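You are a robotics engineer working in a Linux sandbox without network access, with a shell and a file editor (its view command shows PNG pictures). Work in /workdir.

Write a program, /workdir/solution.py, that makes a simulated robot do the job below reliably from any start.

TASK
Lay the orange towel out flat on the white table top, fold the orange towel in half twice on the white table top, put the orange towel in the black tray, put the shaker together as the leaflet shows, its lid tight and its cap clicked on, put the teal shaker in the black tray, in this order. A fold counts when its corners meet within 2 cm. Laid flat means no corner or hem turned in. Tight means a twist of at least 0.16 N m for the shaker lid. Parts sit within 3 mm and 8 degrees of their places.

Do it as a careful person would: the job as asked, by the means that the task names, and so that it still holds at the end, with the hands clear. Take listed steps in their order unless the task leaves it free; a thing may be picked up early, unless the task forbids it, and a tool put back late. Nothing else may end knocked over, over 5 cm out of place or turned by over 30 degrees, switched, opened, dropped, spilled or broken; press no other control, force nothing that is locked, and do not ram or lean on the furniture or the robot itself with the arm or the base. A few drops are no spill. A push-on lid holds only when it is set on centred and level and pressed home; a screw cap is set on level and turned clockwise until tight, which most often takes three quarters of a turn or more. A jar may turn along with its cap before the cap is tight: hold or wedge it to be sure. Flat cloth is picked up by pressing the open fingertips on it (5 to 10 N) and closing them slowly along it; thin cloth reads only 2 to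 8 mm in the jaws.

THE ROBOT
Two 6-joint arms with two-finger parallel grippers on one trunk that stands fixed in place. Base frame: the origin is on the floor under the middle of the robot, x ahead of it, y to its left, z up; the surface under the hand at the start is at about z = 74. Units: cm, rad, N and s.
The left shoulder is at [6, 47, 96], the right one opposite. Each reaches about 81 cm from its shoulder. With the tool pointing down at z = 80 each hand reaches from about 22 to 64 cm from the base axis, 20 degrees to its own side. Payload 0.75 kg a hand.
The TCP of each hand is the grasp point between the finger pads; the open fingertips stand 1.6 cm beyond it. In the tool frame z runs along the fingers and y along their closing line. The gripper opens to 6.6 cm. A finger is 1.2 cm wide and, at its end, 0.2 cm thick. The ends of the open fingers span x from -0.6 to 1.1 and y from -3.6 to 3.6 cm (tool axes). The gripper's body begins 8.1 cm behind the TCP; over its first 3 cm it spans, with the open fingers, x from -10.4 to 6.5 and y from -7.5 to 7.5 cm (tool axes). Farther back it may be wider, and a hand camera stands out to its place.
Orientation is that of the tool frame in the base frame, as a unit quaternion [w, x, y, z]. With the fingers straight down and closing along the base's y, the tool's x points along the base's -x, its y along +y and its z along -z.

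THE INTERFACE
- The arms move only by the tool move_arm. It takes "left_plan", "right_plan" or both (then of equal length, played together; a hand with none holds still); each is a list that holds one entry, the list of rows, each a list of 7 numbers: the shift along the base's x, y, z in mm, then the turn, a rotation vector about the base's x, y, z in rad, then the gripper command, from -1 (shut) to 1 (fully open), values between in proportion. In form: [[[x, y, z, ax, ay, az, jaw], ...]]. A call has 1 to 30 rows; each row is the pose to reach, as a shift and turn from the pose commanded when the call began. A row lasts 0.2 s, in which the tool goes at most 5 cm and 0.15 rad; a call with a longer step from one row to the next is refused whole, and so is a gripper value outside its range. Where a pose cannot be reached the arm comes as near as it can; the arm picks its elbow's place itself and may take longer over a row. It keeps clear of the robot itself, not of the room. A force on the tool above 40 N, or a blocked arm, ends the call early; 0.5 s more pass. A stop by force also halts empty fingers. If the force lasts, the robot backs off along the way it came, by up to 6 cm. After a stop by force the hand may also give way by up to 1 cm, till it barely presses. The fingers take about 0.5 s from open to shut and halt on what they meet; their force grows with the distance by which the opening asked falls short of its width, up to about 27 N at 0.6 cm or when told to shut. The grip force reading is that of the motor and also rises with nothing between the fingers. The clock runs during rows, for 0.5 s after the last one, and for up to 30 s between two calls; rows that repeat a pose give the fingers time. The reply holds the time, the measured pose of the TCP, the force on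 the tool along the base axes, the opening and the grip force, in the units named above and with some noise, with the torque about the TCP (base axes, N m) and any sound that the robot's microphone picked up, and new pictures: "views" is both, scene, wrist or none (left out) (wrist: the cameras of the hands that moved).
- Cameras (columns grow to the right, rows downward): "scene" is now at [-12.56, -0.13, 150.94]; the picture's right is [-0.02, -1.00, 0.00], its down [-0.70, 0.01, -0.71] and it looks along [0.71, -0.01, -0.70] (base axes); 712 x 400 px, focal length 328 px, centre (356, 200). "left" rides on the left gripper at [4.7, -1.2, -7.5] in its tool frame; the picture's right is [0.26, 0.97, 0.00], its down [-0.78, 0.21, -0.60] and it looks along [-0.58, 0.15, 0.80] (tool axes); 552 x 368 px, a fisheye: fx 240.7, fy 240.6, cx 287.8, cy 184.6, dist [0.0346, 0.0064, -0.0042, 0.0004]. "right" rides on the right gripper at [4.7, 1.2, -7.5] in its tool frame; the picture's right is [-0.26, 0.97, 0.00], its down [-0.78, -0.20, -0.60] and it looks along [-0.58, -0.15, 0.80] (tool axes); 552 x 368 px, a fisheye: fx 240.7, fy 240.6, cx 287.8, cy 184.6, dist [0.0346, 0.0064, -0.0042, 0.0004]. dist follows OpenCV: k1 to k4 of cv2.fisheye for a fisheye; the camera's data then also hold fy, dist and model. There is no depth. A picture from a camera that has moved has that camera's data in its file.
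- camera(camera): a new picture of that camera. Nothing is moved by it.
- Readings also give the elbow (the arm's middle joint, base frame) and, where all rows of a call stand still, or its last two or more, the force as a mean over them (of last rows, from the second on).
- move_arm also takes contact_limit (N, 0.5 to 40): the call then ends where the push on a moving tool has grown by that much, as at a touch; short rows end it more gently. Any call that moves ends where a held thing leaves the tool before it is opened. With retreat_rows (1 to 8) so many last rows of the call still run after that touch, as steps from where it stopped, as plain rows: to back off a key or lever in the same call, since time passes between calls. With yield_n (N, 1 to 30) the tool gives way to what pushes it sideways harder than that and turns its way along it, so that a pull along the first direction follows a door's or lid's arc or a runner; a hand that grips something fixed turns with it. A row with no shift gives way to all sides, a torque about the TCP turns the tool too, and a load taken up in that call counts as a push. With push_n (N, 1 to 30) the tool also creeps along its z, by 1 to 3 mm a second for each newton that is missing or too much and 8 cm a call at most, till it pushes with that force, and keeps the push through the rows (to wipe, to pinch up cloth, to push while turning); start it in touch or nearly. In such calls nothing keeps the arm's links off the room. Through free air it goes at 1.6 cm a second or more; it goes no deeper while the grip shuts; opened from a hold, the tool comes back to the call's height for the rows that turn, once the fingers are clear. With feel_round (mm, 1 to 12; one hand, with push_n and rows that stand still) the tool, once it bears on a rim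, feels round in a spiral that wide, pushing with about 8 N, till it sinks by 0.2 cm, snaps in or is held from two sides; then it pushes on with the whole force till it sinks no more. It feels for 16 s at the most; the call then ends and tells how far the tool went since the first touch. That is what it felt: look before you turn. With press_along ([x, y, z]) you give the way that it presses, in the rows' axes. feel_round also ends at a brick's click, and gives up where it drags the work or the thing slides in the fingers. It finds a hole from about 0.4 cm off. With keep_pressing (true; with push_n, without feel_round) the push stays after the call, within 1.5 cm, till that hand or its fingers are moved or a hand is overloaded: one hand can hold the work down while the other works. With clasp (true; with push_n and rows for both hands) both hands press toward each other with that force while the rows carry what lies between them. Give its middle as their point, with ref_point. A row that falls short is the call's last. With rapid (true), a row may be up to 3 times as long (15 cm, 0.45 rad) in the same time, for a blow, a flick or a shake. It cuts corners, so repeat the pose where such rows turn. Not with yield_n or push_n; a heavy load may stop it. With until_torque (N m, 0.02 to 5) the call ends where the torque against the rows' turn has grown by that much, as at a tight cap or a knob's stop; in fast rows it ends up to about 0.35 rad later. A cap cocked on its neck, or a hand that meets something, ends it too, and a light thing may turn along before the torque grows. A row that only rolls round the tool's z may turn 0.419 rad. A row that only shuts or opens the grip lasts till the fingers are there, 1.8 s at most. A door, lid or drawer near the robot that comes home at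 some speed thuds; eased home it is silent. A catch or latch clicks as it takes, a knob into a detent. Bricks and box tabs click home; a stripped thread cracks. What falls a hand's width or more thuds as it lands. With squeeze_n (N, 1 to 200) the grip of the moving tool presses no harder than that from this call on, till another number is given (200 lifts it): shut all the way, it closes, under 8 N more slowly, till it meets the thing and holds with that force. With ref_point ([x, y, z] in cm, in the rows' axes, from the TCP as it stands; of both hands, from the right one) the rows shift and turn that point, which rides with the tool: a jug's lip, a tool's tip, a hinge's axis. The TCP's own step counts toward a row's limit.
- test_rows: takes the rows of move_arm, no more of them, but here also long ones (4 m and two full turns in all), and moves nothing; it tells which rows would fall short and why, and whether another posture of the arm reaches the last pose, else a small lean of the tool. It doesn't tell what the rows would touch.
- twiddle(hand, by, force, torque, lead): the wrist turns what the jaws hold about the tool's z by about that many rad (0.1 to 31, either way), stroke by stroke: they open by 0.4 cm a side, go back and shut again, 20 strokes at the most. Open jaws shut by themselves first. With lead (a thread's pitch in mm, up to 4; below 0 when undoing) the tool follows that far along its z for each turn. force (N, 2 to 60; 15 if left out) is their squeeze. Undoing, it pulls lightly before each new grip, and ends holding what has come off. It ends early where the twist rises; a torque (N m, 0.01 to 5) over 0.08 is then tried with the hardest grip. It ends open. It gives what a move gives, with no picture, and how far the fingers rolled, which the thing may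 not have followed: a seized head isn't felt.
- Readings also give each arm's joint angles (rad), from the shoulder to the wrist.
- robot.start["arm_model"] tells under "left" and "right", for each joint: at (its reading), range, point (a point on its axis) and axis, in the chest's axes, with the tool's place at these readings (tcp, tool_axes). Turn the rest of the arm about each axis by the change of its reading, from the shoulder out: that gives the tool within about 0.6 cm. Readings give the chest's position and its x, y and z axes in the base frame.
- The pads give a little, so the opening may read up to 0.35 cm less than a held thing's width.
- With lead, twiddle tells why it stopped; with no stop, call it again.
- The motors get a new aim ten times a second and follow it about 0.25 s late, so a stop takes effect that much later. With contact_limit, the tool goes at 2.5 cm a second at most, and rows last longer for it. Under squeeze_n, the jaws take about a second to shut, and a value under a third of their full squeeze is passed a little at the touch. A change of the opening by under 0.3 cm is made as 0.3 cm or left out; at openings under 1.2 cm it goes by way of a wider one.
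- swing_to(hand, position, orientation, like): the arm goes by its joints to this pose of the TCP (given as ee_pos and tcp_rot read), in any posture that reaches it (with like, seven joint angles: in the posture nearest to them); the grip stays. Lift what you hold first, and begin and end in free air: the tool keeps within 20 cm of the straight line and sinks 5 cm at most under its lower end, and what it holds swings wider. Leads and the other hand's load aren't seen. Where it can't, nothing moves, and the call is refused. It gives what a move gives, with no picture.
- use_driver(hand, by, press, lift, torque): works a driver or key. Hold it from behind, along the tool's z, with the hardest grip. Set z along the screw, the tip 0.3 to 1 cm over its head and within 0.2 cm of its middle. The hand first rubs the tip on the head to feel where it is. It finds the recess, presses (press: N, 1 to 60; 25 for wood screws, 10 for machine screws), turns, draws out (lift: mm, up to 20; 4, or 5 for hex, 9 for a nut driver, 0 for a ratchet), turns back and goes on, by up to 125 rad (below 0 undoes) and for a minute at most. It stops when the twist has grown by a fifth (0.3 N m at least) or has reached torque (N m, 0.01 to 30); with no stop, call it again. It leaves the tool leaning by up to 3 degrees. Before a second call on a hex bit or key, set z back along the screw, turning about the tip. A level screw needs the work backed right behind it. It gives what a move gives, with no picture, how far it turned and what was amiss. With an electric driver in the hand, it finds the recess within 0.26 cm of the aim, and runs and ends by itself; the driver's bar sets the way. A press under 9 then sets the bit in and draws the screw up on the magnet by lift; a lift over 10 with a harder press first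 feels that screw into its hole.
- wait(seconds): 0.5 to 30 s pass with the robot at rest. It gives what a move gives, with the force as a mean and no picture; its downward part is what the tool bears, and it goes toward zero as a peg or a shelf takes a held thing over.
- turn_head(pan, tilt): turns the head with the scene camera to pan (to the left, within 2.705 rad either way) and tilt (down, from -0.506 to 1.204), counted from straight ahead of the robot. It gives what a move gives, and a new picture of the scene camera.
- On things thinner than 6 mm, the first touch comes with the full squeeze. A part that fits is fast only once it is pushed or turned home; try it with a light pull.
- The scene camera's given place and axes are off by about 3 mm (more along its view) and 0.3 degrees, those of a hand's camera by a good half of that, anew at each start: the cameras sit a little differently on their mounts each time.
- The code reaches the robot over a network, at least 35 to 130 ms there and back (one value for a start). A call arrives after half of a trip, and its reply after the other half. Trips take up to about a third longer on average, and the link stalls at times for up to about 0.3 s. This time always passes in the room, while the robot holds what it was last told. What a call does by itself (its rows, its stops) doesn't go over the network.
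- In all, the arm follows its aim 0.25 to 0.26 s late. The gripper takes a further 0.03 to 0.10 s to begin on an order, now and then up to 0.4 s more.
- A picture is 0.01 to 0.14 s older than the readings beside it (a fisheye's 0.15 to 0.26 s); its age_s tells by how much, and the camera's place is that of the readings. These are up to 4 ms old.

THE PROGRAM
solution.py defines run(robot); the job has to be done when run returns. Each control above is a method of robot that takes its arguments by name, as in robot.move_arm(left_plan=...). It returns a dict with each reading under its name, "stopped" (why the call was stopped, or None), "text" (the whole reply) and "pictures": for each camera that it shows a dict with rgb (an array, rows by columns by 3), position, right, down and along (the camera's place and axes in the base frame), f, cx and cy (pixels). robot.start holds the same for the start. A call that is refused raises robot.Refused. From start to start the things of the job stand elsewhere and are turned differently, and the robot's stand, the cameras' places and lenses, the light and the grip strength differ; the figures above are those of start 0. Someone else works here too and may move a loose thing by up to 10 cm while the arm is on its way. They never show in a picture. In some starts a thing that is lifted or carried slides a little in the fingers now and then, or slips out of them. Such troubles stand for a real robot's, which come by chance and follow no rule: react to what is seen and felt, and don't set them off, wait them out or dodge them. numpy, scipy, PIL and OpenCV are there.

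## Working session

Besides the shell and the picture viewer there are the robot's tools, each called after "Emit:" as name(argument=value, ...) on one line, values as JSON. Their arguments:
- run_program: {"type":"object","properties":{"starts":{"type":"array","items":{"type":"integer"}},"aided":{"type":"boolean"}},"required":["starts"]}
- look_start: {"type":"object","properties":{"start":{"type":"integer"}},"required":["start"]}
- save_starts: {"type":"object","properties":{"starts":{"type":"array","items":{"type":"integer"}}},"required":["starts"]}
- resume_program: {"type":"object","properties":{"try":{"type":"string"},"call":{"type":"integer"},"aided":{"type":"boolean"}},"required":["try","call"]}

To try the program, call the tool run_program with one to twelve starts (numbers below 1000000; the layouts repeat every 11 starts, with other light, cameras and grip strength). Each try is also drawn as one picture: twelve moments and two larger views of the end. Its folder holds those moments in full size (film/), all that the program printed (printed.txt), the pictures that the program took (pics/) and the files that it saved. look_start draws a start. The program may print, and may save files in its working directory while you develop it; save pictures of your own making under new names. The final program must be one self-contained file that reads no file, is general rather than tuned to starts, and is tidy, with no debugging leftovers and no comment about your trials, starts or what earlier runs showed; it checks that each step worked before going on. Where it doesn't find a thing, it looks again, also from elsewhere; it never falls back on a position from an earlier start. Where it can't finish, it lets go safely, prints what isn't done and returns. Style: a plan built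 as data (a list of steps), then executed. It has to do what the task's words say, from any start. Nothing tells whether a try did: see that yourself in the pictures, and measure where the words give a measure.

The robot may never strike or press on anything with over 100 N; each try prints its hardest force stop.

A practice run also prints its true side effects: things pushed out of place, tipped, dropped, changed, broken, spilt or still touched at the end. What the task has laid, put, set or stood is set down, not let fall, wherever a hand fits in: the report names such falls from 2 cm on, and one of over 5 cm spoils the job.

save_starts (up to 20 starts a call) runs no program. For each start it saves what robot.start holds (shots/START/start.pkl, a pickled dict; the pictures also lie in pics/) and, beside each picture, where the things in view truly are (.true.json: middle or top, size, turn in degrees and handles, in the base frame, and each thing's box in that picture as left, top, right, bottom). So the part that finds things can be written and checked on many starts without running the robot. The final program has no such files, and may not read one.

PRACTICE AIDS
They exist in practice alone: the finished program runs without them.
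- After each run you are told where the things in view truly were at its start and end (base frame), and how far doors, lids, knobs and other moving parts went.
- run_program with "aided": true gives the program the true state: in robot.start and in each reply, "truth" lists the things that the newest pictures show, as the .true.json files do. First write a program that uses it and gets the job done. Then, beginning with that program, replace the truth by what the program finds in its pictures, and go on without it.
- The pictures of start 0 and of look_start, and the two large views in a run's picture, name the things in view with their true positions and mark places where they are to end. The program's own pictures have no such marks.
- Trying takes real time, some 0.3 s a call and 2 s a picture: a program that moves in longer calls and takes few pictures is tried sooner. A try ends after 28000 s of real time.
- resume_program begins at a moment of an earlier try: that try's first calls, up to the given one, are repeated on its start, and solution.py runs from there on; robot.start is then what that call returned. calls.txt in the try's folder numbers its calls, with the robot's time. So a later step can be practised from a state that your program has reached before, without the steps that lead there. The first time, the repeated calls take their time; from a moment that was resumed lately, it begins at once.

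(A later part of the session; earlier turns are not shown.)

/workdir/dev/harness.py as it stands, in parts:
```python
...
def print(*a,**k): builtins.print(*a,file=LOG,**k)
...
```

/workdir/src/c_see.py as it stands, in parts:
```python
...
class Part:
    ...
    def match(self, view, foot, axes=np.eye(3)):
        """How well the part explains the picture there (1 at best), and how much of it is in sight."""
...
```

```bash
cd /workdir; cat src/g_cloth.py
```

```text
# ---------------------------------------------------------------- handling the towel

MARGIN = 1.5              # a hem is pinched so far from its corner

# So many layers are pinched at an edge: from this opening, so far in, with this pin, and these rolls at first and last.
EDGE_PINCHES = {1: (3.6, 2.0, 1.1, 8.0, 8.0), 2: (4.8, 4.1, 2.7, 10.0, 18.0), 3: (5.0, 2.5, 1.5, 15.0, 20.0)}


class Pinch:
    """How a hand takes hold of cloth: where its fingertips meet, and from which opening.

    At an edge one finger rests on the cloth. The hand shifts by `pin` as it closes, so that this
    finger stays put, and it rolls, so that the other one sweeps along the table and under all layers.
    """

    def __init__(self, spot, R, opening, pin, rolls=(0.0, 0.0), layers=1, base=TABLE):
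        self.spot, self.R, self.opening, self.pin, self.rolls = spot, R, opening, pin, rolls
        self.layers, self.base = layers, base           # how many layers it takes, and the height that they lie on

    def pose(self, up=0.0, share=0.0):
        """The hand with its fingertips so far above what they touch, and closed by this share."""
        opening = (1 - share) * self.opening
        R = turn(np.cross(self.pin, UP), np.interp(share, (0, 0.6), self.rolls)) @ self.R
        p = self.spot - (1 - share) * self.pin - R @ TIPS
        stack = max(0.8 * CLOTH * (self.layers - 1 + (self.layers == 3)) - opening * abs(R[2, 1]), 0.0)
        return p + (self.base + stack + up - lowest_tip(p, R, opening)) * UP, R

    def fits(self, bench, arm):
        points = hand_points(*self.pose(), self.opening)
        off_tray = bench.off_tray(points[points[:, 2] < TABLE + 3])
        return (bench.room(points).min() > 0.5 and (off_tray.min() > 0.6 or off_tray.max() < -1.8)
                and all(arm.reaches(*self.pose(*stage), 0.6) for stage in ((-0.6, 0.6), (-0.6, 0), (7, 0), (2.5, 1))))


def corner_pinches(bench, arm, corner):
    """The ways for this hand to take the corner, each with its cost; the hand keeps off the leaflet at the back."""
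    outward, zone = arm.outward(corner.point), bench.zone()
    for off in range(-180, 180, 15) if norm((corner.point - arm.kin.shoulder)[:2]) < 72 else ():
        yaw = bearing(corner.inward) + off
        swing = abs(wrap(yaw - outward))
        closing = heading(yaw + 90) * np.sign(heading(yaw + 90) @ corner.inward)
        edgewise = min(1.0, 1.42 * closing @ corner.inward)
        for lean in range(0, 37 if swing < 40 else 13, 4) if swing < 150 else ():
            pinch = Pinch(corner.point + (1.8 + 0.7 * edgewise) * corner.inward,
                          tool(yaw, lean, yaw + 180 * (swing > 90)), 5.5 - 1.9 * edgewise, 1.2 * edgewise * closing)
            points = hand_points(*pinch.pose(), pinch.opening) - zone
            overhang = max((points[:, 0] - 0.3 * points[:, 2]).max() - TOWEL[1] - 2.5, 0)
            yield (0.01 * lean + 0.001 * (swing + abs(off)) + 0.3 * (off % 45 > 0) + 0.3 * edgewise + 0.1 * overhang,
                   pinch)


def corner_pinch(bench, arm, corner):
    """The best way for this hand to take the corner; None if there is none."""
    options = sorted(corner_pinches(bench, arm, corner), key=lambda option: option[0])
    return next((pinch for _, pinch in options if pinch.fits(bench, arm)), None)


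def edge_pinch(bench, arm, edge, inward, along, layers=1, rolling=(1.0, 0.5, 0.0), base=TABLE):
    """A pinch across the edge at this spot, the hand leant `along` it as the reach asks; None if there is none."""
    opening, inset, pin, *rolls = EDGE_PINCHES[layers]
    pinches = (Pinch(edge + inset * inward, tool(bearing(along), lean), opening, pin * inward, share * np.array(rolls),
                     layers, base) for share in rolling for lean in range(0, 31, 3))
    return next((pinch for pinch in pinches if pinch.fits(bench, arm)), None)


def hem_pinch(bench, arm, corner, inward, **options):
    """A pinch across the long hem, just beside this hand's corner of it; None if there is none."""
    along = np.cross(UP, inward) * -arm.sign * np.sign(inward[0])
    return edge_pinch(bench, arm, corner.point + MARGIN * along, inward, along, **options)


def has_cloth(arm):
    return 0.1 < arm.opening < 3.0


def pinch_up(job, pinches):
    """Press the open fingertips on the cloth, close them slowly and lift."""
    rig = job.rig
    for arm, pinch in pinches.items():
        rig.move(arm, *pinch.pose(1.5), opening=pinch.opening)
    rig.follow({arm: [pinch.pose(1.5)] for arm, pinch in pinches.items()})
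    rig.follow({arm: [pinch.pose(-0.6)] for arm, pinch in pinches.items()}, speed=2, free=False)
    for _ in range(3):
        shut = min(1 - arm.opening / pinch.opening for arm, pinch in pinches.items())
        shares = np.minimum(1, np.arange(max(shut, 0) + 0.1, 1.25, 0.1))
        if rig.send({arm: (arm.aims([(*pinch.pose(-0.6, share), None) for share in shares]),
                           [jaw_for(pinch.opening * (1 - share)) for share in shares])
                     for arm, pinch in pinches.items()}, free=False, squeeze_n=200):
            break
    rig.follow({arm: [(arm.p + 2.5 * UP, arm.R)] for arm in pinches}, speed=5)


def take(job, corners, pinch_at, layers=1):
    """Pinch the towel at these corners, {arm: corner}, aiming anew from close by; give the corners as seen there.

    A hand that misses tries again.
    """
    def pinches(outlines):
        options = {arm: corners[arm] and pinch_at(arm, corners[arm], outline) for arm, outline in outlines.items()}
        if not all(options.values()):
            raise Trouble("a corner of the towel cannot be got at")
        return options

    corners, empty = dict(corners), list(corners)
    for _ in range(3):
        for arm, pinch in pinches(dict.fromkeys(empty)).items():
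            job.bench.go(arm, *pinch.pose(6.0), opening=FULL_OPENING)
        outlines = {arm: Outline(job.bench, job.rig.look(arm), Grid.around(corners[arm].point, 12), layers * CLOTH)
                    for arm in empty}
        corners.update({arm: outlines[arm].tip(-corners[arm].inward, corners[arm].point) for arm in empty})
        pinch_up(job, pinches(outlines))
        for arm in empty:
            job.twists[arm] = wrap(bearing(-arm.R[:, 0]) - bearing(corners[arm].inward))
        empty = [arm for arm in empty if not has_cloth(arm)]
        if not empty:
            return corners
    raise Trouble("a corner of the towel was missed")


def take_corners(job, corners):
    take(job, corners, lambda arm, corner, _: corner_pinch(job.bench, arm, corner))


def take_hem(job, corners, inward, **options):
    corners = take(job, corners, lambda arm, corner, _: hem_pinch(job.bench, arm, corner, inward, **options))
    job.twists = {arm: -45 * arm.sign for arm in corners}
    return corners


def open_on_cloth(job, arms, opening, onward):
    """Open slowly, the lower finger keeping its height."""
    shares = np.arange(1, 7) / 6
    job.rig.send({arm: (arm.aims([(arm.p + share * (opening / 2 * abs(arm.R[2, 1]) * UP + 0.5 * onward), arm.R, None)
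                                  for share in shares]), [jaw_for(share * opening) for share in shares])
                  for arm in arms})


def let_go(job, arms, onward=np.zeros(3)):
    """Open, slip out from under the hem and rise."""
    open_on_cloth(job, arms, 4.5, onward)
    job.rig.follow({arm: [arm.reaching(arm.tips + out * onward + up * UP, arm.R) for out, up in ((2.0, 1), (2.5, 6))]
                    for arm in arms}, speed=4)


def tow(job, routes, speed=8.0):
    """Move hands that hold cloth."""
    ran = job.rig.follow(routes, speed=speed)
    if not ran and any(norm(arm.p - poses[-1][0]) > 1.2 for arm, poses in routes.items()):
        raise Trouble("a hand with the towel did not get to its place")
    if not all(has_cloth(arm) for arm in routes):
        raise Trouble("the towel slipped from the fingers")


def slide(job, spots, shift, height):
    """Press the open fingertips down to this height at these spots, {arm: spot}, and draw the towel along."""
    yaw = wrap(bearing(shift), 180)

    def poses(share, up):
        return {arm: [arm.touching(at(spot + share * shift, TABLE + up), yaw)] for arm, spot in spots.items()}

    for arm, (pose,) in poses(0, 6.0).items():
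        job.bench.go(arm, *pose, opening=5.5)
    job.rig.follow(poses(0, height + 2.0))
    for share in (0, 1):
        job.rig.follow(poses(share, height), speed=2.5, free=False)
    job.rig.follow(poses(1, 6.0), speed=4)


def survey(job, height=CLOTH):
    """The towel's outline with the free hands out of the picture."""
    job.bench.park()
    return Outline(job.bench, job.rig.scene(), WORK, height)


# ---------------------------------------------------------------- spreading the towel

def zone_point(bench, x, y, z):
    """A point counted from the middle of the near edge of the towel's stretch."""
    return bench.zone() + [x, TOWEL[0] / 2 + y, z]


def true_corners(outline, flaw=1.2):
    return sorted((corner for corner in outline.corners() if corner.flaw < flaw), key=lambda corner: corner.flaw)


def trail(job, arm):
    """Hang the towel from one hand and trail its lowest point, always a corner, onto the table; give that."""
    side = arm.sign
    hang, way = at((job.bench.zone()[0] + 7, -13 * side), TABLE), heading(70 * side)

    def over(along, up):
        return arm.touching(hang + along * way + up * UP)

    first = at(arm.tips + 4 * side * heading(90), max(arm.tips[2] + 12, TABLE + 14))
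    tow(job, {arm: [arm.touching(first), over(22, 46), over(12, 57), over(0, 57)]}, speed=11)
    job.rig.call("wait", seconds=1.5)
    spots, cloth, _ = hanging(job.rig.scene(), arm.tips, heading(bearing(hang)))
    length = np.clip(arm.tips[2] - spots[cloth][:, 2].min(initial=arm.tips[2]), 30, 52)
    tow(job, {arm: [over(0, length + 1), over(12, length - 4), over(32, length - 19)]})
    return Outline(job.bench, job.rig.scene()).tip(-way)


def tow_abreast(job, places, span, way, speed=8.0):
    """Move both hands through (x, z, lean), each turned as its corner will lie: the cloth between (0) or beyond (1)."""
    routes = {arm: [] for arm in job.rig.arms}
    for arm, (x, z, *lean) in itertools.product(routes, places):
        point = zone_point(job.bench, x, arm.sign * span / 2, z)
        swing = wrap(job.twists[arm] - arm.sign * (90 - 45 * way) - arm.outward(point))
        routes[arm].append(arm.touching(point, arm.outward(point) + np.clip(swing, -150, 150), *lean))
    tow(job, routes, speed)


def stretch(job, way):
    """Lift the towel with both hands and part them until it is taut; give how far apart they then are."""
    left, right = job.rig.arms
    tow(job, {arm: [(arm.p + max(TABLE + 9 - arm.tips[2], 0) * UP, arm.R)] for arm in job.rig.arms})
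    apart = norm((left.tips - right.tips)[:2])
    for span in (26.0, 29.0, 32.0, 35.0, 37.5, 39.5, 41.0, 42.5, 44.0, 46.5, 49.0, 51.0, 52.5):
        if span > min(apart - 3, 37):
            tow_abreast(job, [(18, 31.5)], span, way)
            apart = norm(left.tips - right.tips)
            if apart < span - 0.9:
                break
    return apart


def lay_tips(job):
    """Trail the two corners that hang from the taut diagonal onto the table, the nearer one on top.

    That corner ends a long hem from the farther hand, so the other hand lets go to take it.
    """
    left, right = job.rig.arms
    middle, span = (left.tips + right.tips) / 2, norm(left.tips - right.tips) - 0.5
    job.rig.call("wait", seconds=1.5)
    arm = left if front_flap(job.rig.scene(), middle) > 0 else right
    tow_abreast(job, [(-3.0, 30.0)], span, 0)
    job.rig.call("wait", seconds=1.0)
    tow_abreast(job, [(-2.5, 25.0), (7.0, 20.5), (20.0, 13.5)], span, 0)
    tow(job, {arm: [arm.touching(zone_point(job.bench, 27.0, 18.0 * arm.sign, 2.5), -90 * arm.sign)]}, speed=6)
    let_go(job, [arm])
    return {arm: survey(job).tip(heading(180 - 25 * arm.sign))}


def lay(job, lean):
    """Draw the held hem taut, touch the lower one down and draw the held one on over it, toward the robot."""
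    span = stretch(job, 1) - 0.3
    if not TOWEL[0] - 9 < span < TOWEL[0] + 1:
        raise Trouble("the hands do not hold a long hem")
    inside = max((TOWEL[0] - span) / 2, 1.0)
    length, end = TOWEL[1] - inside, inside - 0.8 + 0.04 * lean
    touch = end + length + 3.0
    tow_abreast(job, [(touch + 4, length + 4)], span, 1, speed=7)
    job.rig.call("wait", seconds=1.5)
    tow_abreast(job, [(touch + 4, length + 2), (touch - 9, length - 4), (end + 4, 2.8, lean), (end, 1.0, lean)],
                span, 1)
    let_go(job, job.rig.arms, heading(180) * (lean > 0))


def take_any_corner(job, outline):
    """Pinch the corner that is easiest to get at; give the hand that holds it."""
    rig, bench = job.rig, job.bench
    corners = true_corners(outline, 2.0) + [outline.tip(heading(way)) for way in range(0, 360, 30)]
    options = sorted(((corner.flaw + cost + 0.3 * (arm is rig.left), arm, corner, pinch) for arm in rig.arms
                      for corner in corners if corner for cost, pinch in corner_pinches(bench, arm, corner)),
                     key=lambda option: option[0])
    arm, corner = next(((arm, corner) for _, arm, corner, pinch in options if pinch.fits(bench, arm)), (None, None))
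    if arm is None:
        raise Trouble("no edge of the towel can be got at")
    take_corners(job, {arm: corner})
    return arm


def take_top(job, stack):
    """Pinch only the top layer of the folded towel, beside its corner; give the hand that did, or None."""
    for arm in job.rig.arms[::-1]:
        pinch = edge_pinch(job.bench, arm, stack.upper + MARGIN * stack.ahead, stack.inward, stack.ahead,
                           rolling=[0.0], base=stack.top - 1.5 * LAYER)
        if pinch:
            job.bench.go(arm, *pinch.pose(5.0), opening=pinch.opening)
            pinch_up(job, {arm: pinch})
            job.twists[arm] = wrap(bearing(stack.ahead) - bearing(stack.ahead + stack.inward))
            return arm
    return None


def hold_diagonal(job, arm):
    """From one held corner, get two opposite ones into the hands and draw the towel taut between them."""
    rig, bench = job.rig, job.bench
    for _ in range(3):
        other = rig.other(arm)
        take_corners(job, {other: trail(job, arm)})
        if stretch(job, 0) > np.hypot(*TOWEL) - 4.5:
            return
        tow_abreast(job, [(14, 31.5)], 24, 0)
        rig.grip([arm], 4.5, rows=6)
        bench.park(arm)
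        arm = other
    raise Trouble("no opposite corners of the towel came to hand")


def clean_hems(job, outline):
    """The long hems that can be taken as the towel lies, the near one first: (corners, the way inward)."""
    corners = outline.four_corners()
    for a, b, way in ((corners[0], corners[3], 1), (corners[1], corners[2], -1)):
        if a and b and TOWEL[0] - 2.1 < norm(a.point - b.point) < TOWEL[0] + 1.2 and a.point[1] > b.point[1] + 35:
            ends, inward = dict(zip(job.rig.arms, (a, b))), way * np.cross(unit(a.point - b.point), UP)
            if all(hem_pinch(job.bench, arm, corner, inward) for arm, corner in ends.items()):
                yield ends, inward


def spread(job):
    """Get the ends of a long hem into the hands and lay the towel down from them."""
    outline, relaid = survey(job), job.relaid
    box, hem = outline.rectangle(), next(clean_hems(job, outline), None)
    job.relaid += 1
    if relaid < 3 and hem and outline.area > 900:
        take_hem(job, *hem)
    elif relaid < 1 and measures(box, (13.0, 19.0), (41.0, 48.0)):      # folded once: upright hands take the top layer
        ends = dict(zip(job.rig.arms, corners_of(box)[::3]))
        take_hem(job, ends, axes_of(box)[0], rolling=[0.0], base=TABLE + CLOTH)
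    else:
        job.relaid = 0
        arm = job.stack and take_top(job, gauge(job)) or take_any_corner(job, outline)
        if not has_cloth(arm):
            raise Trouble("the towel's top layer was missed")
        job.stack = None
        hold_diagonal(job, arm)
        take_corners(job, lay_tips(job))
    lay(job, 25 if job.relaid else 0)


def corners_of(box):
    return [Corner(point, unit([box[k - 1] - point, box[k - 3] - point]), 0.0) for k, point in enumerate(box)]


def sides(box):
    return np.linalg.norm(box - np.roll(box, -1, 0), axis=1)


def axes_of(box):
    """The ways ahead and to the left along the towel."""
    across = unit(box[0] + box[1] - box[2] - box[3])
    return np.cross(across, UP), across


def measures(box, depth, length):
    """Whether there is an oblong, and its sides lie within these limits."""
    return box is not None and all(low < side < high for side, (low, high) in zip(sides(box), [depth, length] * 2))


def is_flat(job):
    outline = survey(job)
    box = outline.box()
    return (measures(box, (28.0, 30.5), (42.9, 45.8)) and outline.area > 1250
            and job.bench.off_zone(box).max() < 3.5 and job.bench.inset_at(box).min() > 0.5)


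def drop_cloth(job):
    """Lower whatever cloth the hands hold onto the table and let it go."""
    arms = [arm for arm in job.rig.arms if has_cloth(arm)]
    high = [arm for arm in arms if arm.tips[2] > TABLE + 6]
    if high:
        job.rig.follow({arm: [arm.touching(zone_point(job.bench, x, 12 * arm.sign * (len(arms) - 1), z))
                              for x, z in ((22, min(arm.tips[2] - TABLE, 25)), (6, 3))] for arm in high}, speed=8)
    if arms:
        let_go(job, arms)


# ---------------------------------------------------------------- folding the towel

SKEW = 1.1                # the first fold's upper layer lies this far left, as the second fold takes up less of it


class Flap:
    """The part of the towel that a hand turns over onto a corner."""

    def __init__(self, arm, corner, onward, inward, aside, half, layers, leans):
        self.arm, self.corner, self.layers = arm, corner, layers
        self.onward, self.inward = onward, inward       # the way the flap goes, and along its hem from the corner
        self.aside, self.half = aside, half             # from the corner to the fingers, and to the fold
        self.leans = leans                              # of the hand: over the fold, halfway down, at the end
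        self.radius = half - 5.6 + 0.6 * layers         # from the fold to the fingertips
        self.slack = 0.3 + 0.7 * layers                 # what the flap gains in length as it sinks

    def pose(self, along, up, lean):
        point = self.corner + self.aside * self.inward + (along - self.half) * self.onward + up * UP
        return self.arm.touching(point, bearing(self.inward), lean, bearing(-self.onward))

    def swung(self, angle, lean):
        return self.pose(*self.radius * heading(angle)[:2], lean)

    def rising(self):
        arc = ((155, 0.0), (130, 0.0), (110, 0.5), (90, 1.0))[self.layers - 1:]
        return [self.swung(angle, share * self.leans[0]) for angle, share in arc]

    def halfway(self):
        return [self.swung(48, self.leans[1])]

    def falling(self):
        return [self.swung(24, (self.leans[1] + self.leans[2]) / 2 if self.layers == 1 else 0.8 * self.leans[2])]

    def landing(self):
        return [self.pose(self.radius + more, 0.6 + 0.8 * self.layers, self.leans[2])
                for more in (1.4 * self.layers - 1.3, self.slack)]

    def smoothing(self):
        """The open hand goes on, and its rear finger strokes the curled end down."""
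        up = 0.1 + 1.3 * self.layers
        first = self.pose(max(self.half - 1.0, self.radius + self.slack + 0.7), up + 0.7, 0.5 * self.leans[2])
        return [first] + [self.pose(self.half + beyond, z, 0) for beyond, z in ((1.0, up), (2.4, up), (2.6, 7.0))]

    def excess(self, bench, view):
        """Find the corner anew, and tell by how much the part that lies still exceeds a half; None if not seen."""
        grid = Grid.around(self.corner - 0.5 * self.half * self.onward, 0.5 * self.half + 9)
        corner = Outline(bench, view, grid, self.layers * CLOTH).tip(unit(self.onward - self.inward), self.corner)
        fold = Outline(bench, view, grid, 2 * self.layers * CLOTH).tip(unit(-self.onward - 0.5 * self.inward),
                                                                       self.corner - self.half * self.onward)
        if corner is None or fold is None:
            return None
        self.corner = corner.point
        return (corner.point - fold.point) @ self.onward - self.half


def lay_flaps(job, flaps):
    tow(job, {flap.arm: flap.falling() + flap.landing() for flap in flaps}, speed=5)
    open_on_cloth(job, [flap.arm for flap in flaps], 3.0 + 0.5 * flaps[0].layers, flaps[0].onward)
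    job.rig.follow({flap.arm: flap.smoothing() for flap in flaps}, speed=4)


def seen_box(job, layers):
    outline = survey(job, layers * CLOTH)
    box = outline.box() if layers == 1 else outline.rectangle()
    if box is None:
        raise Trouble("the towel's corners are not to be made out")
    return box


def fold_lengthwise(job):
    """Both hands take the far corners and lay them on the near ones."""
    rig, box = job.rig, seen_box(job, 1)
    ahead, across = axes_of(box)
    job.relaid, job.stack = 0, None
    taken = take_hem(job, dict(zip(rig.arms, corners_of(box)[1:3])), -ahead)
    outline, flaps = Outline(job.bench, rig.scene()), []
    for arm, point in zip(rig.arms, box[::3]):
        corner, inward = outline.tip(unit(arm.sign * across - ahead), point), -arm.sign * across
        aside = (arm.tips - taken[arm].point) @ inward - arm.sign * SKEW - 0.25
        flaps.append(Flap(arm, corner.point if corner else point, -ahead, inward, aside, 14.5, 1, (0, 14, 28)))
    tow(job, {flap.arm: flap.rising() for flap in flaps}, speed=6)
    for flap in flaps:
        flap.radius = 8.25 + 1.1 * np.clip(flap.excess(job.bench, rig.look(flap.arm)) or 2.5, 0.5, 4.2)
    for left_to_try in range(4, -1, -1):
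        tow(job, {flap.arm: flap.halfway() for flap in flaps}, speed=5)
        excesses = [flap.excess(job.bench, rig.look(flap.arm)) or 0.0 for flap in flaps]
        misses = [0.0 if abs(excess) < 0.7 else excess for excess in excesses]
        if not any(misses) or not left_to_try:
            break
        for flap, miss in zip(flaps, misses):
            flap.radius = np.clip(flap.radius + np.clip(1.1 * miss, -2.2, 1.5), 6.5, 13.4)
        if min(misses) < 0:       # too much is up, so some is laid back
            tow(job, {flap.arm: [flap.swung(angle, 0) for angle in (90, 130, 90)] for flap in flaps}, speed=6)
    lay_flaps(job, flaps)


def inspect(job, stack, arms):
    """Look down on the stack from close by, with the first of these hands that gets there."""
    rig, bench = job.rig, job.bench
    for arm, way, back in itertools.product(arms, (stack.ahead, stack.ahead + stack.inward, stack.inward), (0.5, 1.5)):
        R = tool(bearing(way), -6)
        p = at(stack.point, stack.top + 12.0) - back * unit(way) - R @ arm.camera_p
        if arm.reaches(p, R, 0.3) and bench.hand_room(p, R, FULL_OPENING) > 1.0:
            bench.go(arm, p + 2 * UP, R, opening=FULL_OPENING)
            rig.move(arm, p, R, hold=2)
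            stack.read(rig.look(arm))
            return stack
    raise Trouble("the towel's corners cannot be looked at")


def is_strip(job):
    box = survey(job, 2 * CLOTH).rectangle()
    if not measures(box, (13.2, 15.3), (42.5, 46.3)):
        return False
    ahead, across = axes_of(box)
    return all(inspect(job, Stack(point, ahead, -arm.sign * across, 2), [arm]).meets()
               for arm, point in zip(job.rig.arms, box[::3]))


def take_end(job, corner, ahead, inward, side, layers):
    """Pinch all layers of an end of the folded towel, so far from its near corner; give that corner as seen there."""
    def pinch_at(arm, corner, outline):
        middle = corner.point + side * ahead
        edge = outline and outline.edge(middle, -inward)
        return edge_pinch(job.bench, arm, middle if edge is None else edge, inward, ahead, layers)

    arm = job.rig.right
    corner = take(job, {arm: corner}, pinch_at, layers)[arm]
    if layers == 2 and arm.opening < 0.38:
        raise Trouble("not all layers of the towel came to hand")
    return corner


def fold_crosswise(job):
    """The right hand takes the strip's end, draws the other end within its reach, and lays the one on the other."""
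    rig, arm, box = job.rig, job.rig.right, seen_box(job, 2)
    if box[:, 0].min() < job.bench.near - 1.5:
        spots = [corner.point + 5.5 * corner.inward for corner in corners_of(box)[1:3]]
        slide(job, dict(zip(rig.arms, spots)), (job.bench.near - box[:, 0].min()) * heading(0), 0.5)
        box = seen_box(job, 2)
    ahead, across = axes_of(box)
    taken = take_end(job, corners_of(box)[3], ahead, across, 6.0, 2)
    start, aside = at(arm.tips, TABLE), (arm.tips - taken.point) @ ahead - 0.5
    goal = max(job.bench.tray_edge(TOWEL[1] / 2) + 26.5, -7.0)
    tow(job, {arm: [arm.touching(start - back * across + up * UP, bearing(ahead))
                    for back, up in ((1, 6), (7, 10), (start[1] - goal + 35.3, 12))]}, speed=6)
    corner = Outline(job.bench, rig.scene(), WORK, 2 * CLOTH).tip(
        unit(across - ahead), box[0] + (goal - box[0][1]) * across)
    if corner is None:
        raise Trouble("the left end of the towel is not to be seen")
    flap = Flap(arm, corner.point, across, ahead, aside, 22.0, 2, (55, 55, 18))
    tow(job, {arm: flap.rising()}, speed=6)
    for stage in (flap.halfway, flap.falling):
        tow(job, {arm: stage()}, speed=5)
        flap.excess(job.bench, rig.scene())
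    lay_flaps(job, [flap])
    square_up(job)


def gauge(job):
    """Find the twice folded towel on the table or in the tray, and look at its corners from close by."""
    job.stack = None
    box = seen_with_tray(job).rectangle()
    stowed = box is not None and job.bench.off_tray(box.mean(0)) < 0
    if stowed:
        box = np.roll(box, 1, 0)                    # the towel's own corners come first
    if not measures(box, (13.0, 18.5), (19.5, 27.0)):
        raise Trouble("the towel does not lie folded in four")
    ahead, across = axes_of(box)
    job.stack = inspect(job, Stack(box[0], ahead, -across, 4, TRAY_FLOOR * stowed), job.rig.arms[::-1])
    job.stack.halved = stowed or sides(box)[3] < TOWEL[0] / 2 + 1.15
    return job.stack


def tug(job, stack):
    """Draw the top layer's corner out onto the others."""
    arm = take_top(job, stack)
    if arm is None:
        return
    if has_cloth(arm):
        beside = np.clip(1.5 * (stack.corners().mean(0) - stack.upper) @ stack.ahead + 0.2, -1.5, 1.5)
        shift = beside * stack.ahead - (stack.shortfall() + 0.3) * stack.inward
        start = at(arm.tips, stack.top) - arm.R @ TIPS
        route = [(start + share * shift + up * UP, arm.R) for share, up in ((0.3, 2.2), (1, 1.5), (1, 0.6))]
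        job.rig.follow({arm: route}, speed=4)
    let_go(job, [arm], -0.7 * stack.inward)


def square_up(job):
    """The outer layer of a fold takes the longer way round, so it may end short; then it is drawn out."""
    stack = gauge(job)
    for _ in range(3):
        if stack.gap() < 1.5 or not stack.halved or not 0.8 < stack.shortfall() < 4.2:
            break
        tug(job, stack)
        stack = gauge(job)


def is_folded(job):
    stack = job.stack or gauge(job)
    return stack.floor == TABLE and stack.meets()


def trailing(start, way, goal, goal_way, lead=12.0):
    """Places and headings for a hand that trails the folded towel round a bend."""
    first, last = start - lead * way, goal - lead * goal_way
    knots = np.array([first, first + 13 * way, last - 7 * goal_way, last])
    t = np.linspace(0, 1, 11)[:, None]
    ways = unit(np.hstack([(1 - t) ** 2, 2 * t * (1 - t), t ** 2]) @ np.diff(knots, axis=0))
    return np.hstack([(1 - t) ** 3, 3 * t * (1 - t) ** 2, 3 * t ** 2 * (1 - t), t ** 3]) @ knots + lead * ways, ways


def stow_towel(job):
    """Trail the folded towel by its last fold over the tray's rim, so that its layers stay as they lie."""
    rig, bench, arm, box = job.rig, job.bench, job.rig.right, seen_box(job, 3)
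    ahead, across = axes_of(box)
    job.stack = None
    take_end(job, corners_of(box)[3], ahead, across, 7.3, 3)
    bench.follow_tray(rig.scene())
    (middle, along), start = bench.tray, at(arm.tips, TABLE)
    goal = middle + 10.5 * heading(along)
    points, ways = trailing(start + 1.5 * across, -across, goal, heading(along))
    heights = np.minimum(7.5, 2.8 + 2.2 * np.arange(len(points))[::-1])
    tow(job, {arm: [arm.touching(point + up * UP, bearing(way) + 90, 20, bearing(-way))
                    for point, way, up in zip(points, ways, heights)]}, speed=5)
    let_go(job, [arm], 0.7 * heading(along))
    push_back(job)
    square_up(job)


def seen_with_tray(job):
    job.bench.park()
    scene = job.rig.scene()
    job.bench.follow_tray(scene)
    return Outline(job.bench, scene, WORK, 3.5 * CLOTH)


def push_back(job):
    """Slide the towel to the near end of the tray, so that the far end is left to the shaker."""
    points = seen_with_tray(job).points
    if len(points) == 0:
        raise Trouble("the towel is not to be seen")
    middle, axes = job.bench.tray[0], turn(UP, job.bench.tray[1])
    own = (points - middle) @ axes
    tail = own[own[:, 0] < own[:, 0].min() + 7]
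    end = np.array([own[:, 0].min(), (tail[:, 1].min() + tail[:, 1].max()) / 2, 0.0])
    shift = [3.2 - TRAY[0] / 2, 0.0, 0.0] - end
    if shift[0] < -1.5:
        slide(job, {job.rig.right: middle + axes @ (end + [4.5, 0.0, 0.0])}, axes @ shift, TRAY_FLOOR + 1.1)


def towel_in_tray(job):
    outline, stack = seen_with_tray(job), job.stack
    return (270 < outline.area < 430 and job.bench.off_tray(outline.points).max() < 0.5
            and stack is not None and stack.meets())
```

```bash
cd /workdir; for k in 46 49; do echo "== $k"; grep -E "^STACK|^TUG|^CHECK (fold_c|stow_t)" runs/058_start$k/log.txt | cut -c1-260; done; cat dev/tugx.py
```

```text
== 46
STACK 2 floor 0.0 l c386 gap 1.79 true 1.78 upper [[1.1, -0.0]] others [[-0.4, -1.1], [1.1, -0.0]] TRUE [[-0.4, -1.3], [1.0, -0.2]] z [0.6, 1.1]
STACK 2 floor 0.0 r c390 gap 1.82 true 1.53 upper [[0.0, -1.2]] others [[-0.3, -1.4], [-0.3, -1.3], [0.1, 0.3], [0.2, 0.3]] TRUE [[-0.2, 0.7], [-0.5, -0.8]] z [0.3, 1.9]
STACK 4 floor 0.0 r c422 gap 1.41 true 1.75 upper [[0.3, -1.4]] others [[0.1, -0.0]] TRUE [[0.3, -1.3], [1.7, -0.7], [0.1, -0.3], [0.3, -1.7]] z [0.3, 1.0, 0.8, 1.9]
CHECK fold_crosswise True c423 t829 gaps [0.4  1.   1.4  1.58 1.68 1.75]
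STACK 4 floor 0.4 r c458 gap 1.77 true 3.31 upper [[-0.5, -1.9]] others [[-0.6, -2.0], [-0.3, -0.2]] TRUE [[0.9, -0.1], [2.0, 0.1], [-0.4, 0.1], [-0.7, -1.8]] z [0.6, 1.0, 0.4, 0.8]
TUG short 1.7
STACK 4 floor 0.4 r c478 gap 0.92 true 2.98 upper [[-0.3, -0.9]] others [[-0.6, -1.0], [-0.2, -0.1]] TRUE [[1.1, 0.1], [2.1, 0.3], [-0.3, 0.1], [-0.7, -0.7]] z [0.5, 0.9, 0.3, 1.0]
CHECK stow_towel True c482 t954 gaps [0.94 1.   1.41 1.99 2.4  2.98]
== 49
STACK 2 floor 0.0 l c277 gap 0.11 true 0.45 upper [[-0.4, 0.3]] others [[-0.5, 0.2]] TRUE [[-0.3, -0.5], [-0.1, -0.1]] z [0.3, 0.8]
STACK 2 floor 0.0 r c281 gap 1.03 true 1.02 upper [[-0.1, -0.4]] others [[-0.3, 0.6]] TRUE [[-0.0, 0.2], [0.2, -0.8]] z [0.3, 1.0]
STACK 4 floor 0.0 r c323 gap 1.37 true 1.84 upper [[0.2, -1.6]] others [[0.3, -1.6], [0.8, -0.4]] TRUE [[1.5, -0.1], [1.8, 0.2], [1.0, -0.1], [0.5, -1.2]] z [0.3, 0.8, 1.7, 2.0]
CHECK fold_crosswise True c324 t608 gaps [0.42 0.5  0.85 1.17 1.42 1.84]
STACK 4 floor 0.4 r c358 gap 1.60 true 2.27 upper [[1.0, -2.5]] others [[0.9, -2.7], [1.3, -1.1]] TRUE [[3.0, -1.2], [2.9, -1.3], [1.7, -1.2], [1.3, -2.6]] z [0.3, 0.9, 1.7, 2.0]
TUG short 1.4
STACK 4 floor 0.4 r c378 gap 1.12 true 2.37 upper [[0.8, -1.9]] others [[0.6, -2.0], [1.2, -1.1]] TRUE [[2.9, -1.1], [2.7, -1.1], [1.6, -1.2], [0.8, -2.2]] z [0.3, 0.9, 1.8, 2.5]
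CHECK stow_towel True c382 t721 gaps [0.2  1.1  1.28 1.3  2.2  2.37]
def rel(job,stack):
    t=job.rig.robot.truth['orange towel']; c=np.array(t['own_corners'])
    if stack.layers==2: c=c[np.argsort(np.linalg.norm((c-stack.point)[:,:2],axis=1))[:2]]; return c[np.argsort(c[:,2])]
    return c[job.order]
def own(stack,P): return ((np.atleast_2d(P)-stack.point)@np.array([stack.ahead,-stack.inward]).T).round(1).tolist()
def aside(job,arm,stack,above):
    rig=job.rig; _scene(rig); t=rig.robot.truth['orange towel']; c=rel(job,stack)
    tag='st%d'%stack.layers; info=dict(truth=t,corners=c,stack=(stack.point,stack.ahead,stack.inward,stack.layers,stack.floor-TABLE))
    keep(job.lastview,tag+'_a',**info)
    print('STACK',stack.layers,'floor %.1f'%(stack.floor-TABLE),arm.side[0],'c%d'%rig.robot.n,'gap %.2f true %.2f'%(stack.gap(),max(norm((a-b)[:2]) for a in c for b in c)),'upper',own(stack,stack.upper),'others',own(stack,stack.others) if len(stack.others) else [],'TRUE',own(stack,c),'z',(c[:,2]-stack.floor).round(1).tolist())
JOB=[None]
_read=Stack.read
def read(s,v): JOB[0].lastview=v; _read(s,v)
Stack.read=read
_inspect=inspect
def inspect(job,stack,arms):
    JOB[0]=job; r=_inspect(job,stack,arms); arm=min(arms,key=lambda a:norm(a.p-stack.point)); aside(job,arm,stack,arm.pose()); return r
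_tug=tug
def tug(job,s): print('TUG short %.1f'%s.shortfall()); job.tugged=True; _tug(job,s)
def corners_now(job): _scene(job.rig); return np.array(job.rig.robot.truth['orange towel']['own_corners'])
_fl=fold_lengthwise
def fold_lengthwise(job):
    job.bench.park(); c=corners_now(job); left=np.argsort(-c[:,1]); l,r=left[:2],left[2:]; job.tugged=False
    job.order=[l[np.argmin(c[l,0])],l[np.argmax(c[l,0])],r[np.argmax(c[r,0])],r[np.argmin(c[r,0])]]; _fl(job)
PLAN[3]=PLAN[3]._replace(do=fold_lengthwise)
def timed(step,limit):
    late=lambda job: job.rig.reply.get('time',0)>limit
    def do(job):
        job.skip=late(job)
        if not job.skip: step.do(job)
    return step._replace(do=do,check=lambda job: job.skip or step.check(job))
def whole(job,limit):
    L=[logged(s) for s in PLAN]
    for i,more in ((2,0),(3,100),(4,200),(5,300)): L[i]=timed(L[i],limit+more)
    print('LEFT',[s.name for s in execute(job,L)]); attempt(job,clear_hands)

class Late(Exception): pass
_call2=Rig.call
LIMIT=[1e9]
def call2(s,name,**k):
    if s.reply.get('time',0)>LIMIT[0]: raise Late()
    return _call2(s,name,**k)
Rig.call=call2
_stroke=stroke
def stroke(job):
    r=_stroke(job); print('STROKE twist %.3f screwed %.2f'%(r,job.screwed)); return r
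_sight=sight_held
def sight_held(job,adopt=True):
    r=_sight(job,adopt); print('   in hand',job.held[0].name,job.held[1],'tipped %.1f'%r[2]); return r
_set=set_on
def set_on(job,R):
    n=job.held[0].name; _set(job,R); T(job,'seat',n)
_li=look_inside
def look_inside(job):
    r=_li(job); print('   floor %.3f'%r); return r
_att=attempt
def attempt(job,*actions):
    try: return [a(job) for a in actions][-1]
    except Trouble as t: print('trouble:',t)
    except (LookupError,ValueError,cv2.error): print(traceback.format_exc())
def whole(job,first=0,last=99):
    try: steps(job,first,last)
    except Late: print('LATE'); builtins.print('LATE'); LIMIT[0]=1e9; return
    attempt(job,clear_hands)
```

```bash
cd /workdir; cat src/f_towel.py
```

```text
# ---------------------------------------------------------------- seeing the towel

CLOTH = 0.45              # the thickness of the towel
LAYER = 0.6               # what a layer of it adds to a pile
WORK = Grid((22, 80), (-62, 42), 0.2)


class Corner:
    """A square corner of the towel's outline, with the two hems that leave it."""

    def __init__(self, point, hems, flaw):
        self.point, self.hems, self.flaw = point, hems, flaw
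        self.inward = unit(hems[0] + hems[1])


def line_through(points):
    middle = points.mean(0)
    way = np.linalg.eigh((points - middle).T @ (points - middle))[1][:, -1]
    return middle, way, float(np.sqrt((np.cross(points - middle, way) ** 2).sum(1).mean()))


def crossing(a, a_way, b, b_way):
    return a + a_way * np.cross(b - a, b_way)[2] / np.cross(a_way, b_way)[2]


class Outline:
    """The towel's silhouette in one view, as if it all lay at one height."""

    def __init__(self, bench, view, grid=WORK, height=CLOTH):
        labels, z = labelled(view), TABLE + height
        self.grid = grid
        orange = (grid.seen(view, labels == ORANGE, z) > 0.5).astype(np.uint8)
        warmth = cv2.GaussianBlur(grid.seen(view, view.rgb @ [1.0, 0.0, -1.0], z), (0, 0), 1.0)
        warmer = 2 * warmth > cv2.dilate(warmth, disc(5)) + cv2.erode(warmth, disc(5))
        self.cells = ndimage.binary_fill_holes(largest(
            cv2.erode(orange, disc(1)) | cv2.dilate(orange, disc(2)) & warmer))
        self.area = self.cells.sum() * grid.step ** 2
        self.points, self.true = np.zeros((0, 3)), np.zeros(0, bool)
        if self.area > 10:
            cells = self.cells.astype(np.uint8)
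            self.points = grid.place(cv2.findContours(cells, cv2.RETR_EXTERNAL, cv2.CHAIN_APPROX_NONE)[0][0][:, 0])
            on_table, on_tray = (
                grid.seen(view, cv2.erode(np.isin(labels, hiding, invert=True).astype(np.uint8), disc(3)), z)
                for hiding in ((BLACK, TEAL, HIDDEN), (TEAL, HIDDEN)))
            in_sight = np.where(bench.off_tray(grid.points) < 1.5, on_tray, on_table)
            self.true = grid.value(np.pad(in_sight[2:-2, 2:-2], 2), self.points) > 0.9

    def corners(self, hem=4.5):
        """The square corners whose two hems run straight over open table."""
        count, span = len(self.points), int(hem / self.grid.step / 1.1)
        if count < 4 * span:
            return []
        before, after = (unit(np.roll(self.points, k, 0) - self.points) for k in (span, -span))
        sharp = (before * after).sum(1) - 9 * (np.cross(before, after)[:, 2] > 0)
        found = []
        for k in np.nonzero((sharp == ndimage.maximum_filter1d(sharp, span, mode="wrap")) & (sharp > -0.6))[0]:
            stretches = [(k + way * np.arange(span // 5, span)) % count for way in (-1, 1)]
            if min(self.true[s].mean() for s in stretches) < 0.6:
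                continue
            (a, a_way, a_rough), (b, b_way, b_rough) = (line_through(self.points[s[self.true[s]]]) for s in stretches)
            if abs(a_way @ b_way) > 0.55:
                continue
            point = crossing(a, a_way, b, b_way)
            hems = unit([a - point, b - point])
            blunt = np.linalg.norm(self.points - point, axis=1).min()
            flaw = 1.5 * abs(hems[0] @ hems[1]) + 3 * max(a_rough, b_rough) + 0.7 * blunt
            if all(norm(point - other.point) > 2 for other in found):
                found.append(Corner(point, hems, flaw))
        return found

    def tip(self, way, near=None):
        """The spot of the outline that sticks out farthest this way, taken as a corner; None if none is seen."""
        points = self.points[self.true]
        if near is not None:
            points = points[np.linalg.norm(points - near, axis=1) < 7]
        if len(points) < 10:
            return None
        point = points[np.argmax(points @ way)]
        square = [corner for corner in self.corners() if norm(corner.point - point) < 2 and corner.flaw < 1.2]
        if square:
            return square[0]
        cloth = self.grid.points[self.cells]
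        inward = bearing((cloth[np.linalg.norm(cloth - point, axis=1) < 5] - point).mean(0))
        return Corner(point, [heading(inward - 45), heading(inward + 45)], 2.0)

    def edge(self, point, way):
        """Where the outline ends this way, on the line through this point; None if that is not seen."""
        points = self.points[self.true] - at(point, TABLE)
        along = points @ way
        along = along[(abs(np.cross(points, way)[:, 2]) < 1.2) & (abs(along) < 4)]
        return at(point, TABLE) + np.percentile(along, 80) * way if len(along) > 4 else None

    def rectangle(self):
        """The four-sided figure that fits the outline, near left corner first, then clockwise from above."""
        if self.area < 100:
            return None
        box = self.grid.place(cv2.boxPoints(cv2.minAreaRect(cv2.findNonZero(self.cells.astype(np.uint8)))))
        middle = box.mean(0)
        box = np.array(sorted(box, key=lambda p: -(bearing(p - middle) - 179) % 360))
        points = self.points[self.true]
        for band in (2.0, 0.8):
            lines = []
            for a, b in zip(box, np.roll(box, -1, 0)):
                along, off = (points - a) @ unit(b - a), abs(np.cross(points - a, unit(b - a))[:, 2])
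                near = points[(off < band) & (along > 1) & (along < norm(b - a) - 1)]
                lines.append(line_through(near)[:2] if len(near) > 15 else (a, unit(b - a)))
            box = np.array([crossing(*lines[k - 1], *lines[k]) for k in range(4)])
        return box

    def four_corners(self):
        """The corners of that figure as the outline itself shows them; None where it shows no square one."""
        box, corners = self.rectangle(), self.corners()
        return [min((corner for corner in corners if norm(corner.point - point) < 4 and corner.flaw < 1.2),
                    key=lambda corner: corner.flaw, default=None) for point in box] if box is not None else [None] * 4

    def box(self):
        """The places of the four corners, or None unless all are seen."""
        corners = self.four_corners()
        return np.array([corner.point for corner in corners]) if all(corners) else None


class Stack:
    """The place where corners of the folded towel lie on one another."""

    def __init__(self, point, ahead, inward, layers, floor=0.0):
        self.point, self.layers = point, layers
        self.ahead, self.inward = ahead, inward         # the ways into the towel across its long and its short hems
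        self.floor, self.top = TABLE + floor, TABLE + floor + LAYER * layers
        span = np.arange(-3.5, 8.0, 0.05)
        self.depth = np.outer(span.clip(0), span.clip(0))
        self.spots = at(point, 0.0) + span[:, None, None] * ahead + span[:, None] * inward
        self.upper, self.others = None, None            # the top layer's corner, and those of the silhouette
        self.halved = True                              # a towel longer than its half hides a layer that ends short

    def seen(self, view, image, z):
        return view.sample(image.astype(np.float32), view.project(self.spots + z * UP))

    def cloth(self, view, z):
        """Where the view shows cloth, as if it all lay at this height, and where it shows anything."""
        red, _, blue = np.moveaxis(cv2.GaussianBlur(view.rgb.astype(np.float32), (0, 0), 0.8), 2, 0)
        shown = self.seen(view, labelled(view) != HIDDEN, z) > 0.99
        return ndimage.binary_fill_holes(largest(self.seen(view, (red - blue) / (red + blue + 25), z) > 0.2)), shown

    def tips(self, cloth, shown):
        """The sharp corners of a silhouette."""
        share = cv2.filter2D(cloth.astype(np.float32), -1, disc(7) / disc(7).sum())
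        rim = cloth & ~ndimage.binary_erosion(cloth) & ndimage.binary_erosion(shown, iterations=8)
        share = np.where(rim, share, 1.0)
        return self.spots[(share == ndimage.minimum_filter(share, 11)) & (share < 0.43)]

    def top_tip(self, view):
        """The corner of the top layer, which shows from above as a smooth patch between two hems."""
        red, _, blue = np.moveaxis(np.log(view.rgb + 8.0), 2, 0)
        shades = [self.seen(view, shade, self.top - 0.1) for shade in (red, 0.45 * (blue - red))]
        hems = np.max([np.hypot(*(ndimage.gaussian_filter(shade, blur, order) for shade in shades))
                       for blur, order in (((1.4, 3.5), (1, 0)), ((3.5, 1.4), (0, 1)))], 0)
        cloth, _ = self.cloth(view, self.top - 0.1)
        grain = np.percentile(hems[cloth], 30) if cloth.any() else 0.0
        smooth = ndimage.binary_fill_holes(cloth & (hems < 4.0 * grain))
        patches = ndimage.label(cv2.morphologyEx(smooth.astype(np.uint8), cv2.MORPH_OPEN, np.ones((13, 13))))[0]
        patch = np.argwhere((patches > 0) & (patches == np.bincount(patches.flat, (self.depth * smooth).flat).argmax()))
        if len(patch) < 1000:
            raise Trouble("the towel's top layer is not to be made out")
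        near = patch[patch.sum(1) < patch.sum(1).min() + 10]
        return self.spots[tuple(np.maximum(near.min(0) - 3, 0))]

    def read(self, above):
        self.upper = self.top_tip(above)
        self.others = self.tips(*self.cloth(above, (self.top + self.floor) / 2 + 0.15))

    def corners(self):
        return np.vstack([self.upper, self.others])

    def gap(self):
        """How far the corners lie apart."""
        return np.linalg.norm(self.corners()[:, None] - self.corners(), axis=-1).max()

    def meets(self):
        """Whether the corners meet within 2 cm, with a margin for those that lie hidden."""
        return self.halved and self.gap() < 2.1 - 0.075 * self.layers

    def shortfall(self):
        """How far the top layer ends before the longest one."""
        return ((self.upper - self.corners()) @ self.inward).max()


def hanging(scene, point, facing):
    """The towel where it hangs in the upright plane through this point: spots, which are cloth, their brightness."""
    across, up = np.meshgrid(np.arange(-24, 24, 0.2), np.arange(TABLE - point[2] - 4, 0, 0.2))
    spots = point + across[..., None] * np.cross(UP, facing) + up[..., None] * UP
    pixels = scene.project(spots)
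    cloth = scene.sample(largest(labelled(scene) == ORANGE).astype(np.float32), pixels) > 0.5
    return spots, cloth, np.log(scene.sample(scene.rgb[..., 0].astype(np.float32), pixels) + 1)


def front_flap(scene, middle):
    """To which side (+1 left, -1 right) the front one of the two flaps under the taut diagonal hangs.

    The front flap's hem runs on as a line beyond the notch between the two tips.
    """
    _, cloth, light = hanging(scene, middle, heading(0))
    low = np.where(cloth.any(0), cloth.argmax(0), len(cloth))
    half = len(low) // 2
    tips = np.array([np.argmin(low[:half]), half + np.argmin(low[half:])])
    notch = tips[0] + np.argmax(low[tips[0]:tips[1] + 1])
    if low[notch] - low[tips].max() < 10:
        return 1 if np.argmin(low) > half else -1
    rise, run = np.gradient(cv2.GaussianBlur(light, (0, 0), 1.0))
    inside = cv2.erode(cloth.astype(np.uint8), disc(4))

    def line(way, offset):
        (dx, dy, _), steps = heading(way), np.arange(8, 45)
        cells = [low[notch] + steps * dy + offset * dx, notch + steps * dx - offset * dy]
        return abs(ndimage.map_coordinates((rise * dx - run * dy) * inside, cells, order=1).mean())

    strengths = [max(line(bearing([notch - tip, low[notch] - low[tip]]) + off, offset)
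                     for off in range(-12, 13, 2) for offset in range(-3, 4)) for tip in tips]
    return 1 if strengths[1] > strengths[0] else -1
```

```bash
cd /workdir; cat > tmp/g1.py <<'E'
import re,glob,sys,numpy as np
for f in sorted(glob.glob('runs/05[6-9]_start*/log.txt')+glob.glob('runs/06*_start*/log.txt')):
    if len(sys.argv)>1 and not any(a in f for a in sys.argv[1:]): continue
    out=[]
    for l in open(f):
        m=re.match(r'STACK 4 floor (\S+) (\w) c(\d+) gap (\S+) true (\S+).*TRUE (\[\[.*\]\]) z (.*)',l)
        if m:
            P=np.array(eval(m[6])); P-=P[2]
            out.append('%s c%s seen %.1f true %.1f ahead %s out %s'%('T' if m[1]=='0.0' else 'Y',m[3],float(m[4]),float(m[5]),P[:,0].round(1),P[:,1].round(1)))
    print(f[5:16]); [print('   ',o) for o in out]
E
python3 tmp/g1.py 058
```

```text
058_start46
    T c422 seen 1.4 true 1.8 ahead [0.2 1.6 0.  0.2] out [-1.  -0.4  0.  -1.4]
    Y c458 seen 1.8 true 3.3 ahead [ 1.3  2.4  0.  -0.3] out [-0.2  0.   0.  -1.9]
    Y c478 seen 0.9 true 3.0 ahead [ 1.4  2.4  0.  -0.4] out [ 0.   0.2  0.  -0.8]
058_start47
    T c354 seen 1.6 true 1.5 ahead [1.4 0.1 0.  0.8] out [-0.2  0.5  0.  -0.8]
    T c374 seen 0.5 true 1.8 ahead [ 1.6  0.3  0.  -0.1] out [-0.2  0.4  0.   0.1]
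    Y c409 seen 1.4 true 1.5 ahead [ 1.1  0.1  0.  -0.3] out [-0.4  0.2  0.  -1. ]
058_start48
    T c358 seen 3.2 true 2.7 ahead [-0.9 -0.4  0.   1.4] out [-0.7  0.2  0.  -1.9]
    T c378 seen 1.1 true 1.0 ahead [-0.8 -0.3  0.  -0.7] out [-0.6  0.2  0.  -0.7]
    Y c413 seen 2.5 true 2.3 ahead [-0.5 -0.3  0.  -1.2] out [-0.6 -0.2  0.  -1.9]
    Y c433 seen 0.6 true 0.7 ahead [-0.4 -0.4  0.  -0.2] out [-0.6 -0.2  0.  -0.5]
058_start49
    T c323 seen 1.4 true 1.8 ahead [ 0.5  0.8  0.  -0.5] out [ 0.   0.3  0.  -1.1]
    Y c358 seen 1.6 true 2.3 ahead [ 1.3  1.2  0.  -0.4] out [ 0.  -0.1  0.  -1.4]
    Y c378 seen 1.1 true 2.4 ahead [ 1.3  1.1  0.  -0.8] out [ 0.1  0.1  0.  -1. ]
058_start50
    T c711 seen 2.9 true 2.6 ahead [-0.4 -0.4  0.   1.5] out [ 0.   0.2  0.  -1.6]
    T c731 seen 0.8 true 1.1 ahead [0. 0. 0. 1.] out [-0.3 -0.1  0.   0. ]
    Y c766 seen 1.8 true 1.6 ahead [ 0.3  0.4  0.  -0.1] out [-0.3 -0.4  0.  -1.6]
    Y c786 seen 0.1 true 0.6 ahead [0.4 0.5 0.  0. ] out [-0.3 -0.4  0.   0. ]
058_start51
    T c313 seen 2.7 true 2.5 ahead [-0.6 -0.1  0.   0.2] out [ 0.6  1.1  0.  -1.4]
    T c333 seen 2.0 true 2.1 ahead [-0.6 -0.2  0.   1.5] out [-0.7  0.1  0.  -1.2]
    T c353 seen 1.1 true 1.0 ahead [-0.4  0.1  0.   0.1] out [-1.  -0.3  0.  -0.1]
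    Y c389 seen 1.2 true 1.2 ahead [-0.1  0.2  0.   0. ] out [-0.9 -0.2  0.  -1.3]
058_start52
    T c463 seen 1.9 true 1.8 ahead [ 0.   0.7  0.  -0.1] out [ 0.   0.6  0.  -1. ]
    T c483 seen 0.8 true 0.8 ahead [0.  0.6 0.  0.3] out [0.  0.6 0.  0.3]
    Y c518 seen 0.8 true 0.9 ahead [ 0.1  0.4  0.  -0.1] out [-0.2  0.   0.  -0.7]
058_start53
    T c541 seen 2.4 true 2.3 ahead [-1.2 -1.8  0.   0.1] out [-0.9 -0.1  0.  -1.5]
    T c561 seen 1.4 true 1.5 ahead [-0.9 -1.5  0.  -0.9] out [-0.9 -0.1  0.  -1. ]
    Y c596 seen 2.4 true 2.2 ahead [-1.2 -1.6  0.  -0.9] out [-0.5 -0.2  0.  -2. ]
    Y c616 seen 1.1 true 1.6 ahead [-1.2 -1.6  0.  -1.1] out [-0.3  0.   0.   0.5]
058_start54
    T c358 seen 2.7 true 2.3 ahead [ 0.1 -0.1  0.   1.5] out [-0.1  0.5  0.  -1.3]
    T c378 seen 0.3 true 0.5 ahead [-0.1 -0.2  0.  -0.3] out [-0.1  0.4  0.   0.4]
    Y c413 seen 1.6 true 1.3 ahead [ 0.1 -0.1  0.  -0.4] out [-0.3  0.   0.  -1.3]
    Y c432 seen 0.2 true 0.5 ahead [ 0.3 -0.1  0.   0.1] out [-0.4  0.   0.  -0.1]
058_start55
058_start56
    T c407 seen 1.1 true 1.1 ahead [-0.4  0.5  0.   0.4] out [-0.7  0.   0.  -0.1]
    Y c442 seen 1.4 true 1.5 ahead [0.4 1.1 0.  0.2] out [ 0.6  0.7  0.  -0.5]
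058_start57
    T c320 seen 1.6 true 1.6 ahead [-0.2 -0.3  0.   0.2] out [-0.3  0.3  0.  -1.2]
    T c340 seen 0.9 true 0.8 ahead [0.1 0.  0.  0.3] out [-0.2  0.4  0.  -0.3]
    Y c375 seen 1.6 true 1.6 ahead [ 0.1 -0.1  0.  -0.3] out [-0.4  0.1  0.  -1.5]
    Y c395 seen 0.6 true 0.6 ahead [ 0.2 -0.1  0.  -0.4] out [-0.3  0.2  0.  -0.3]
```

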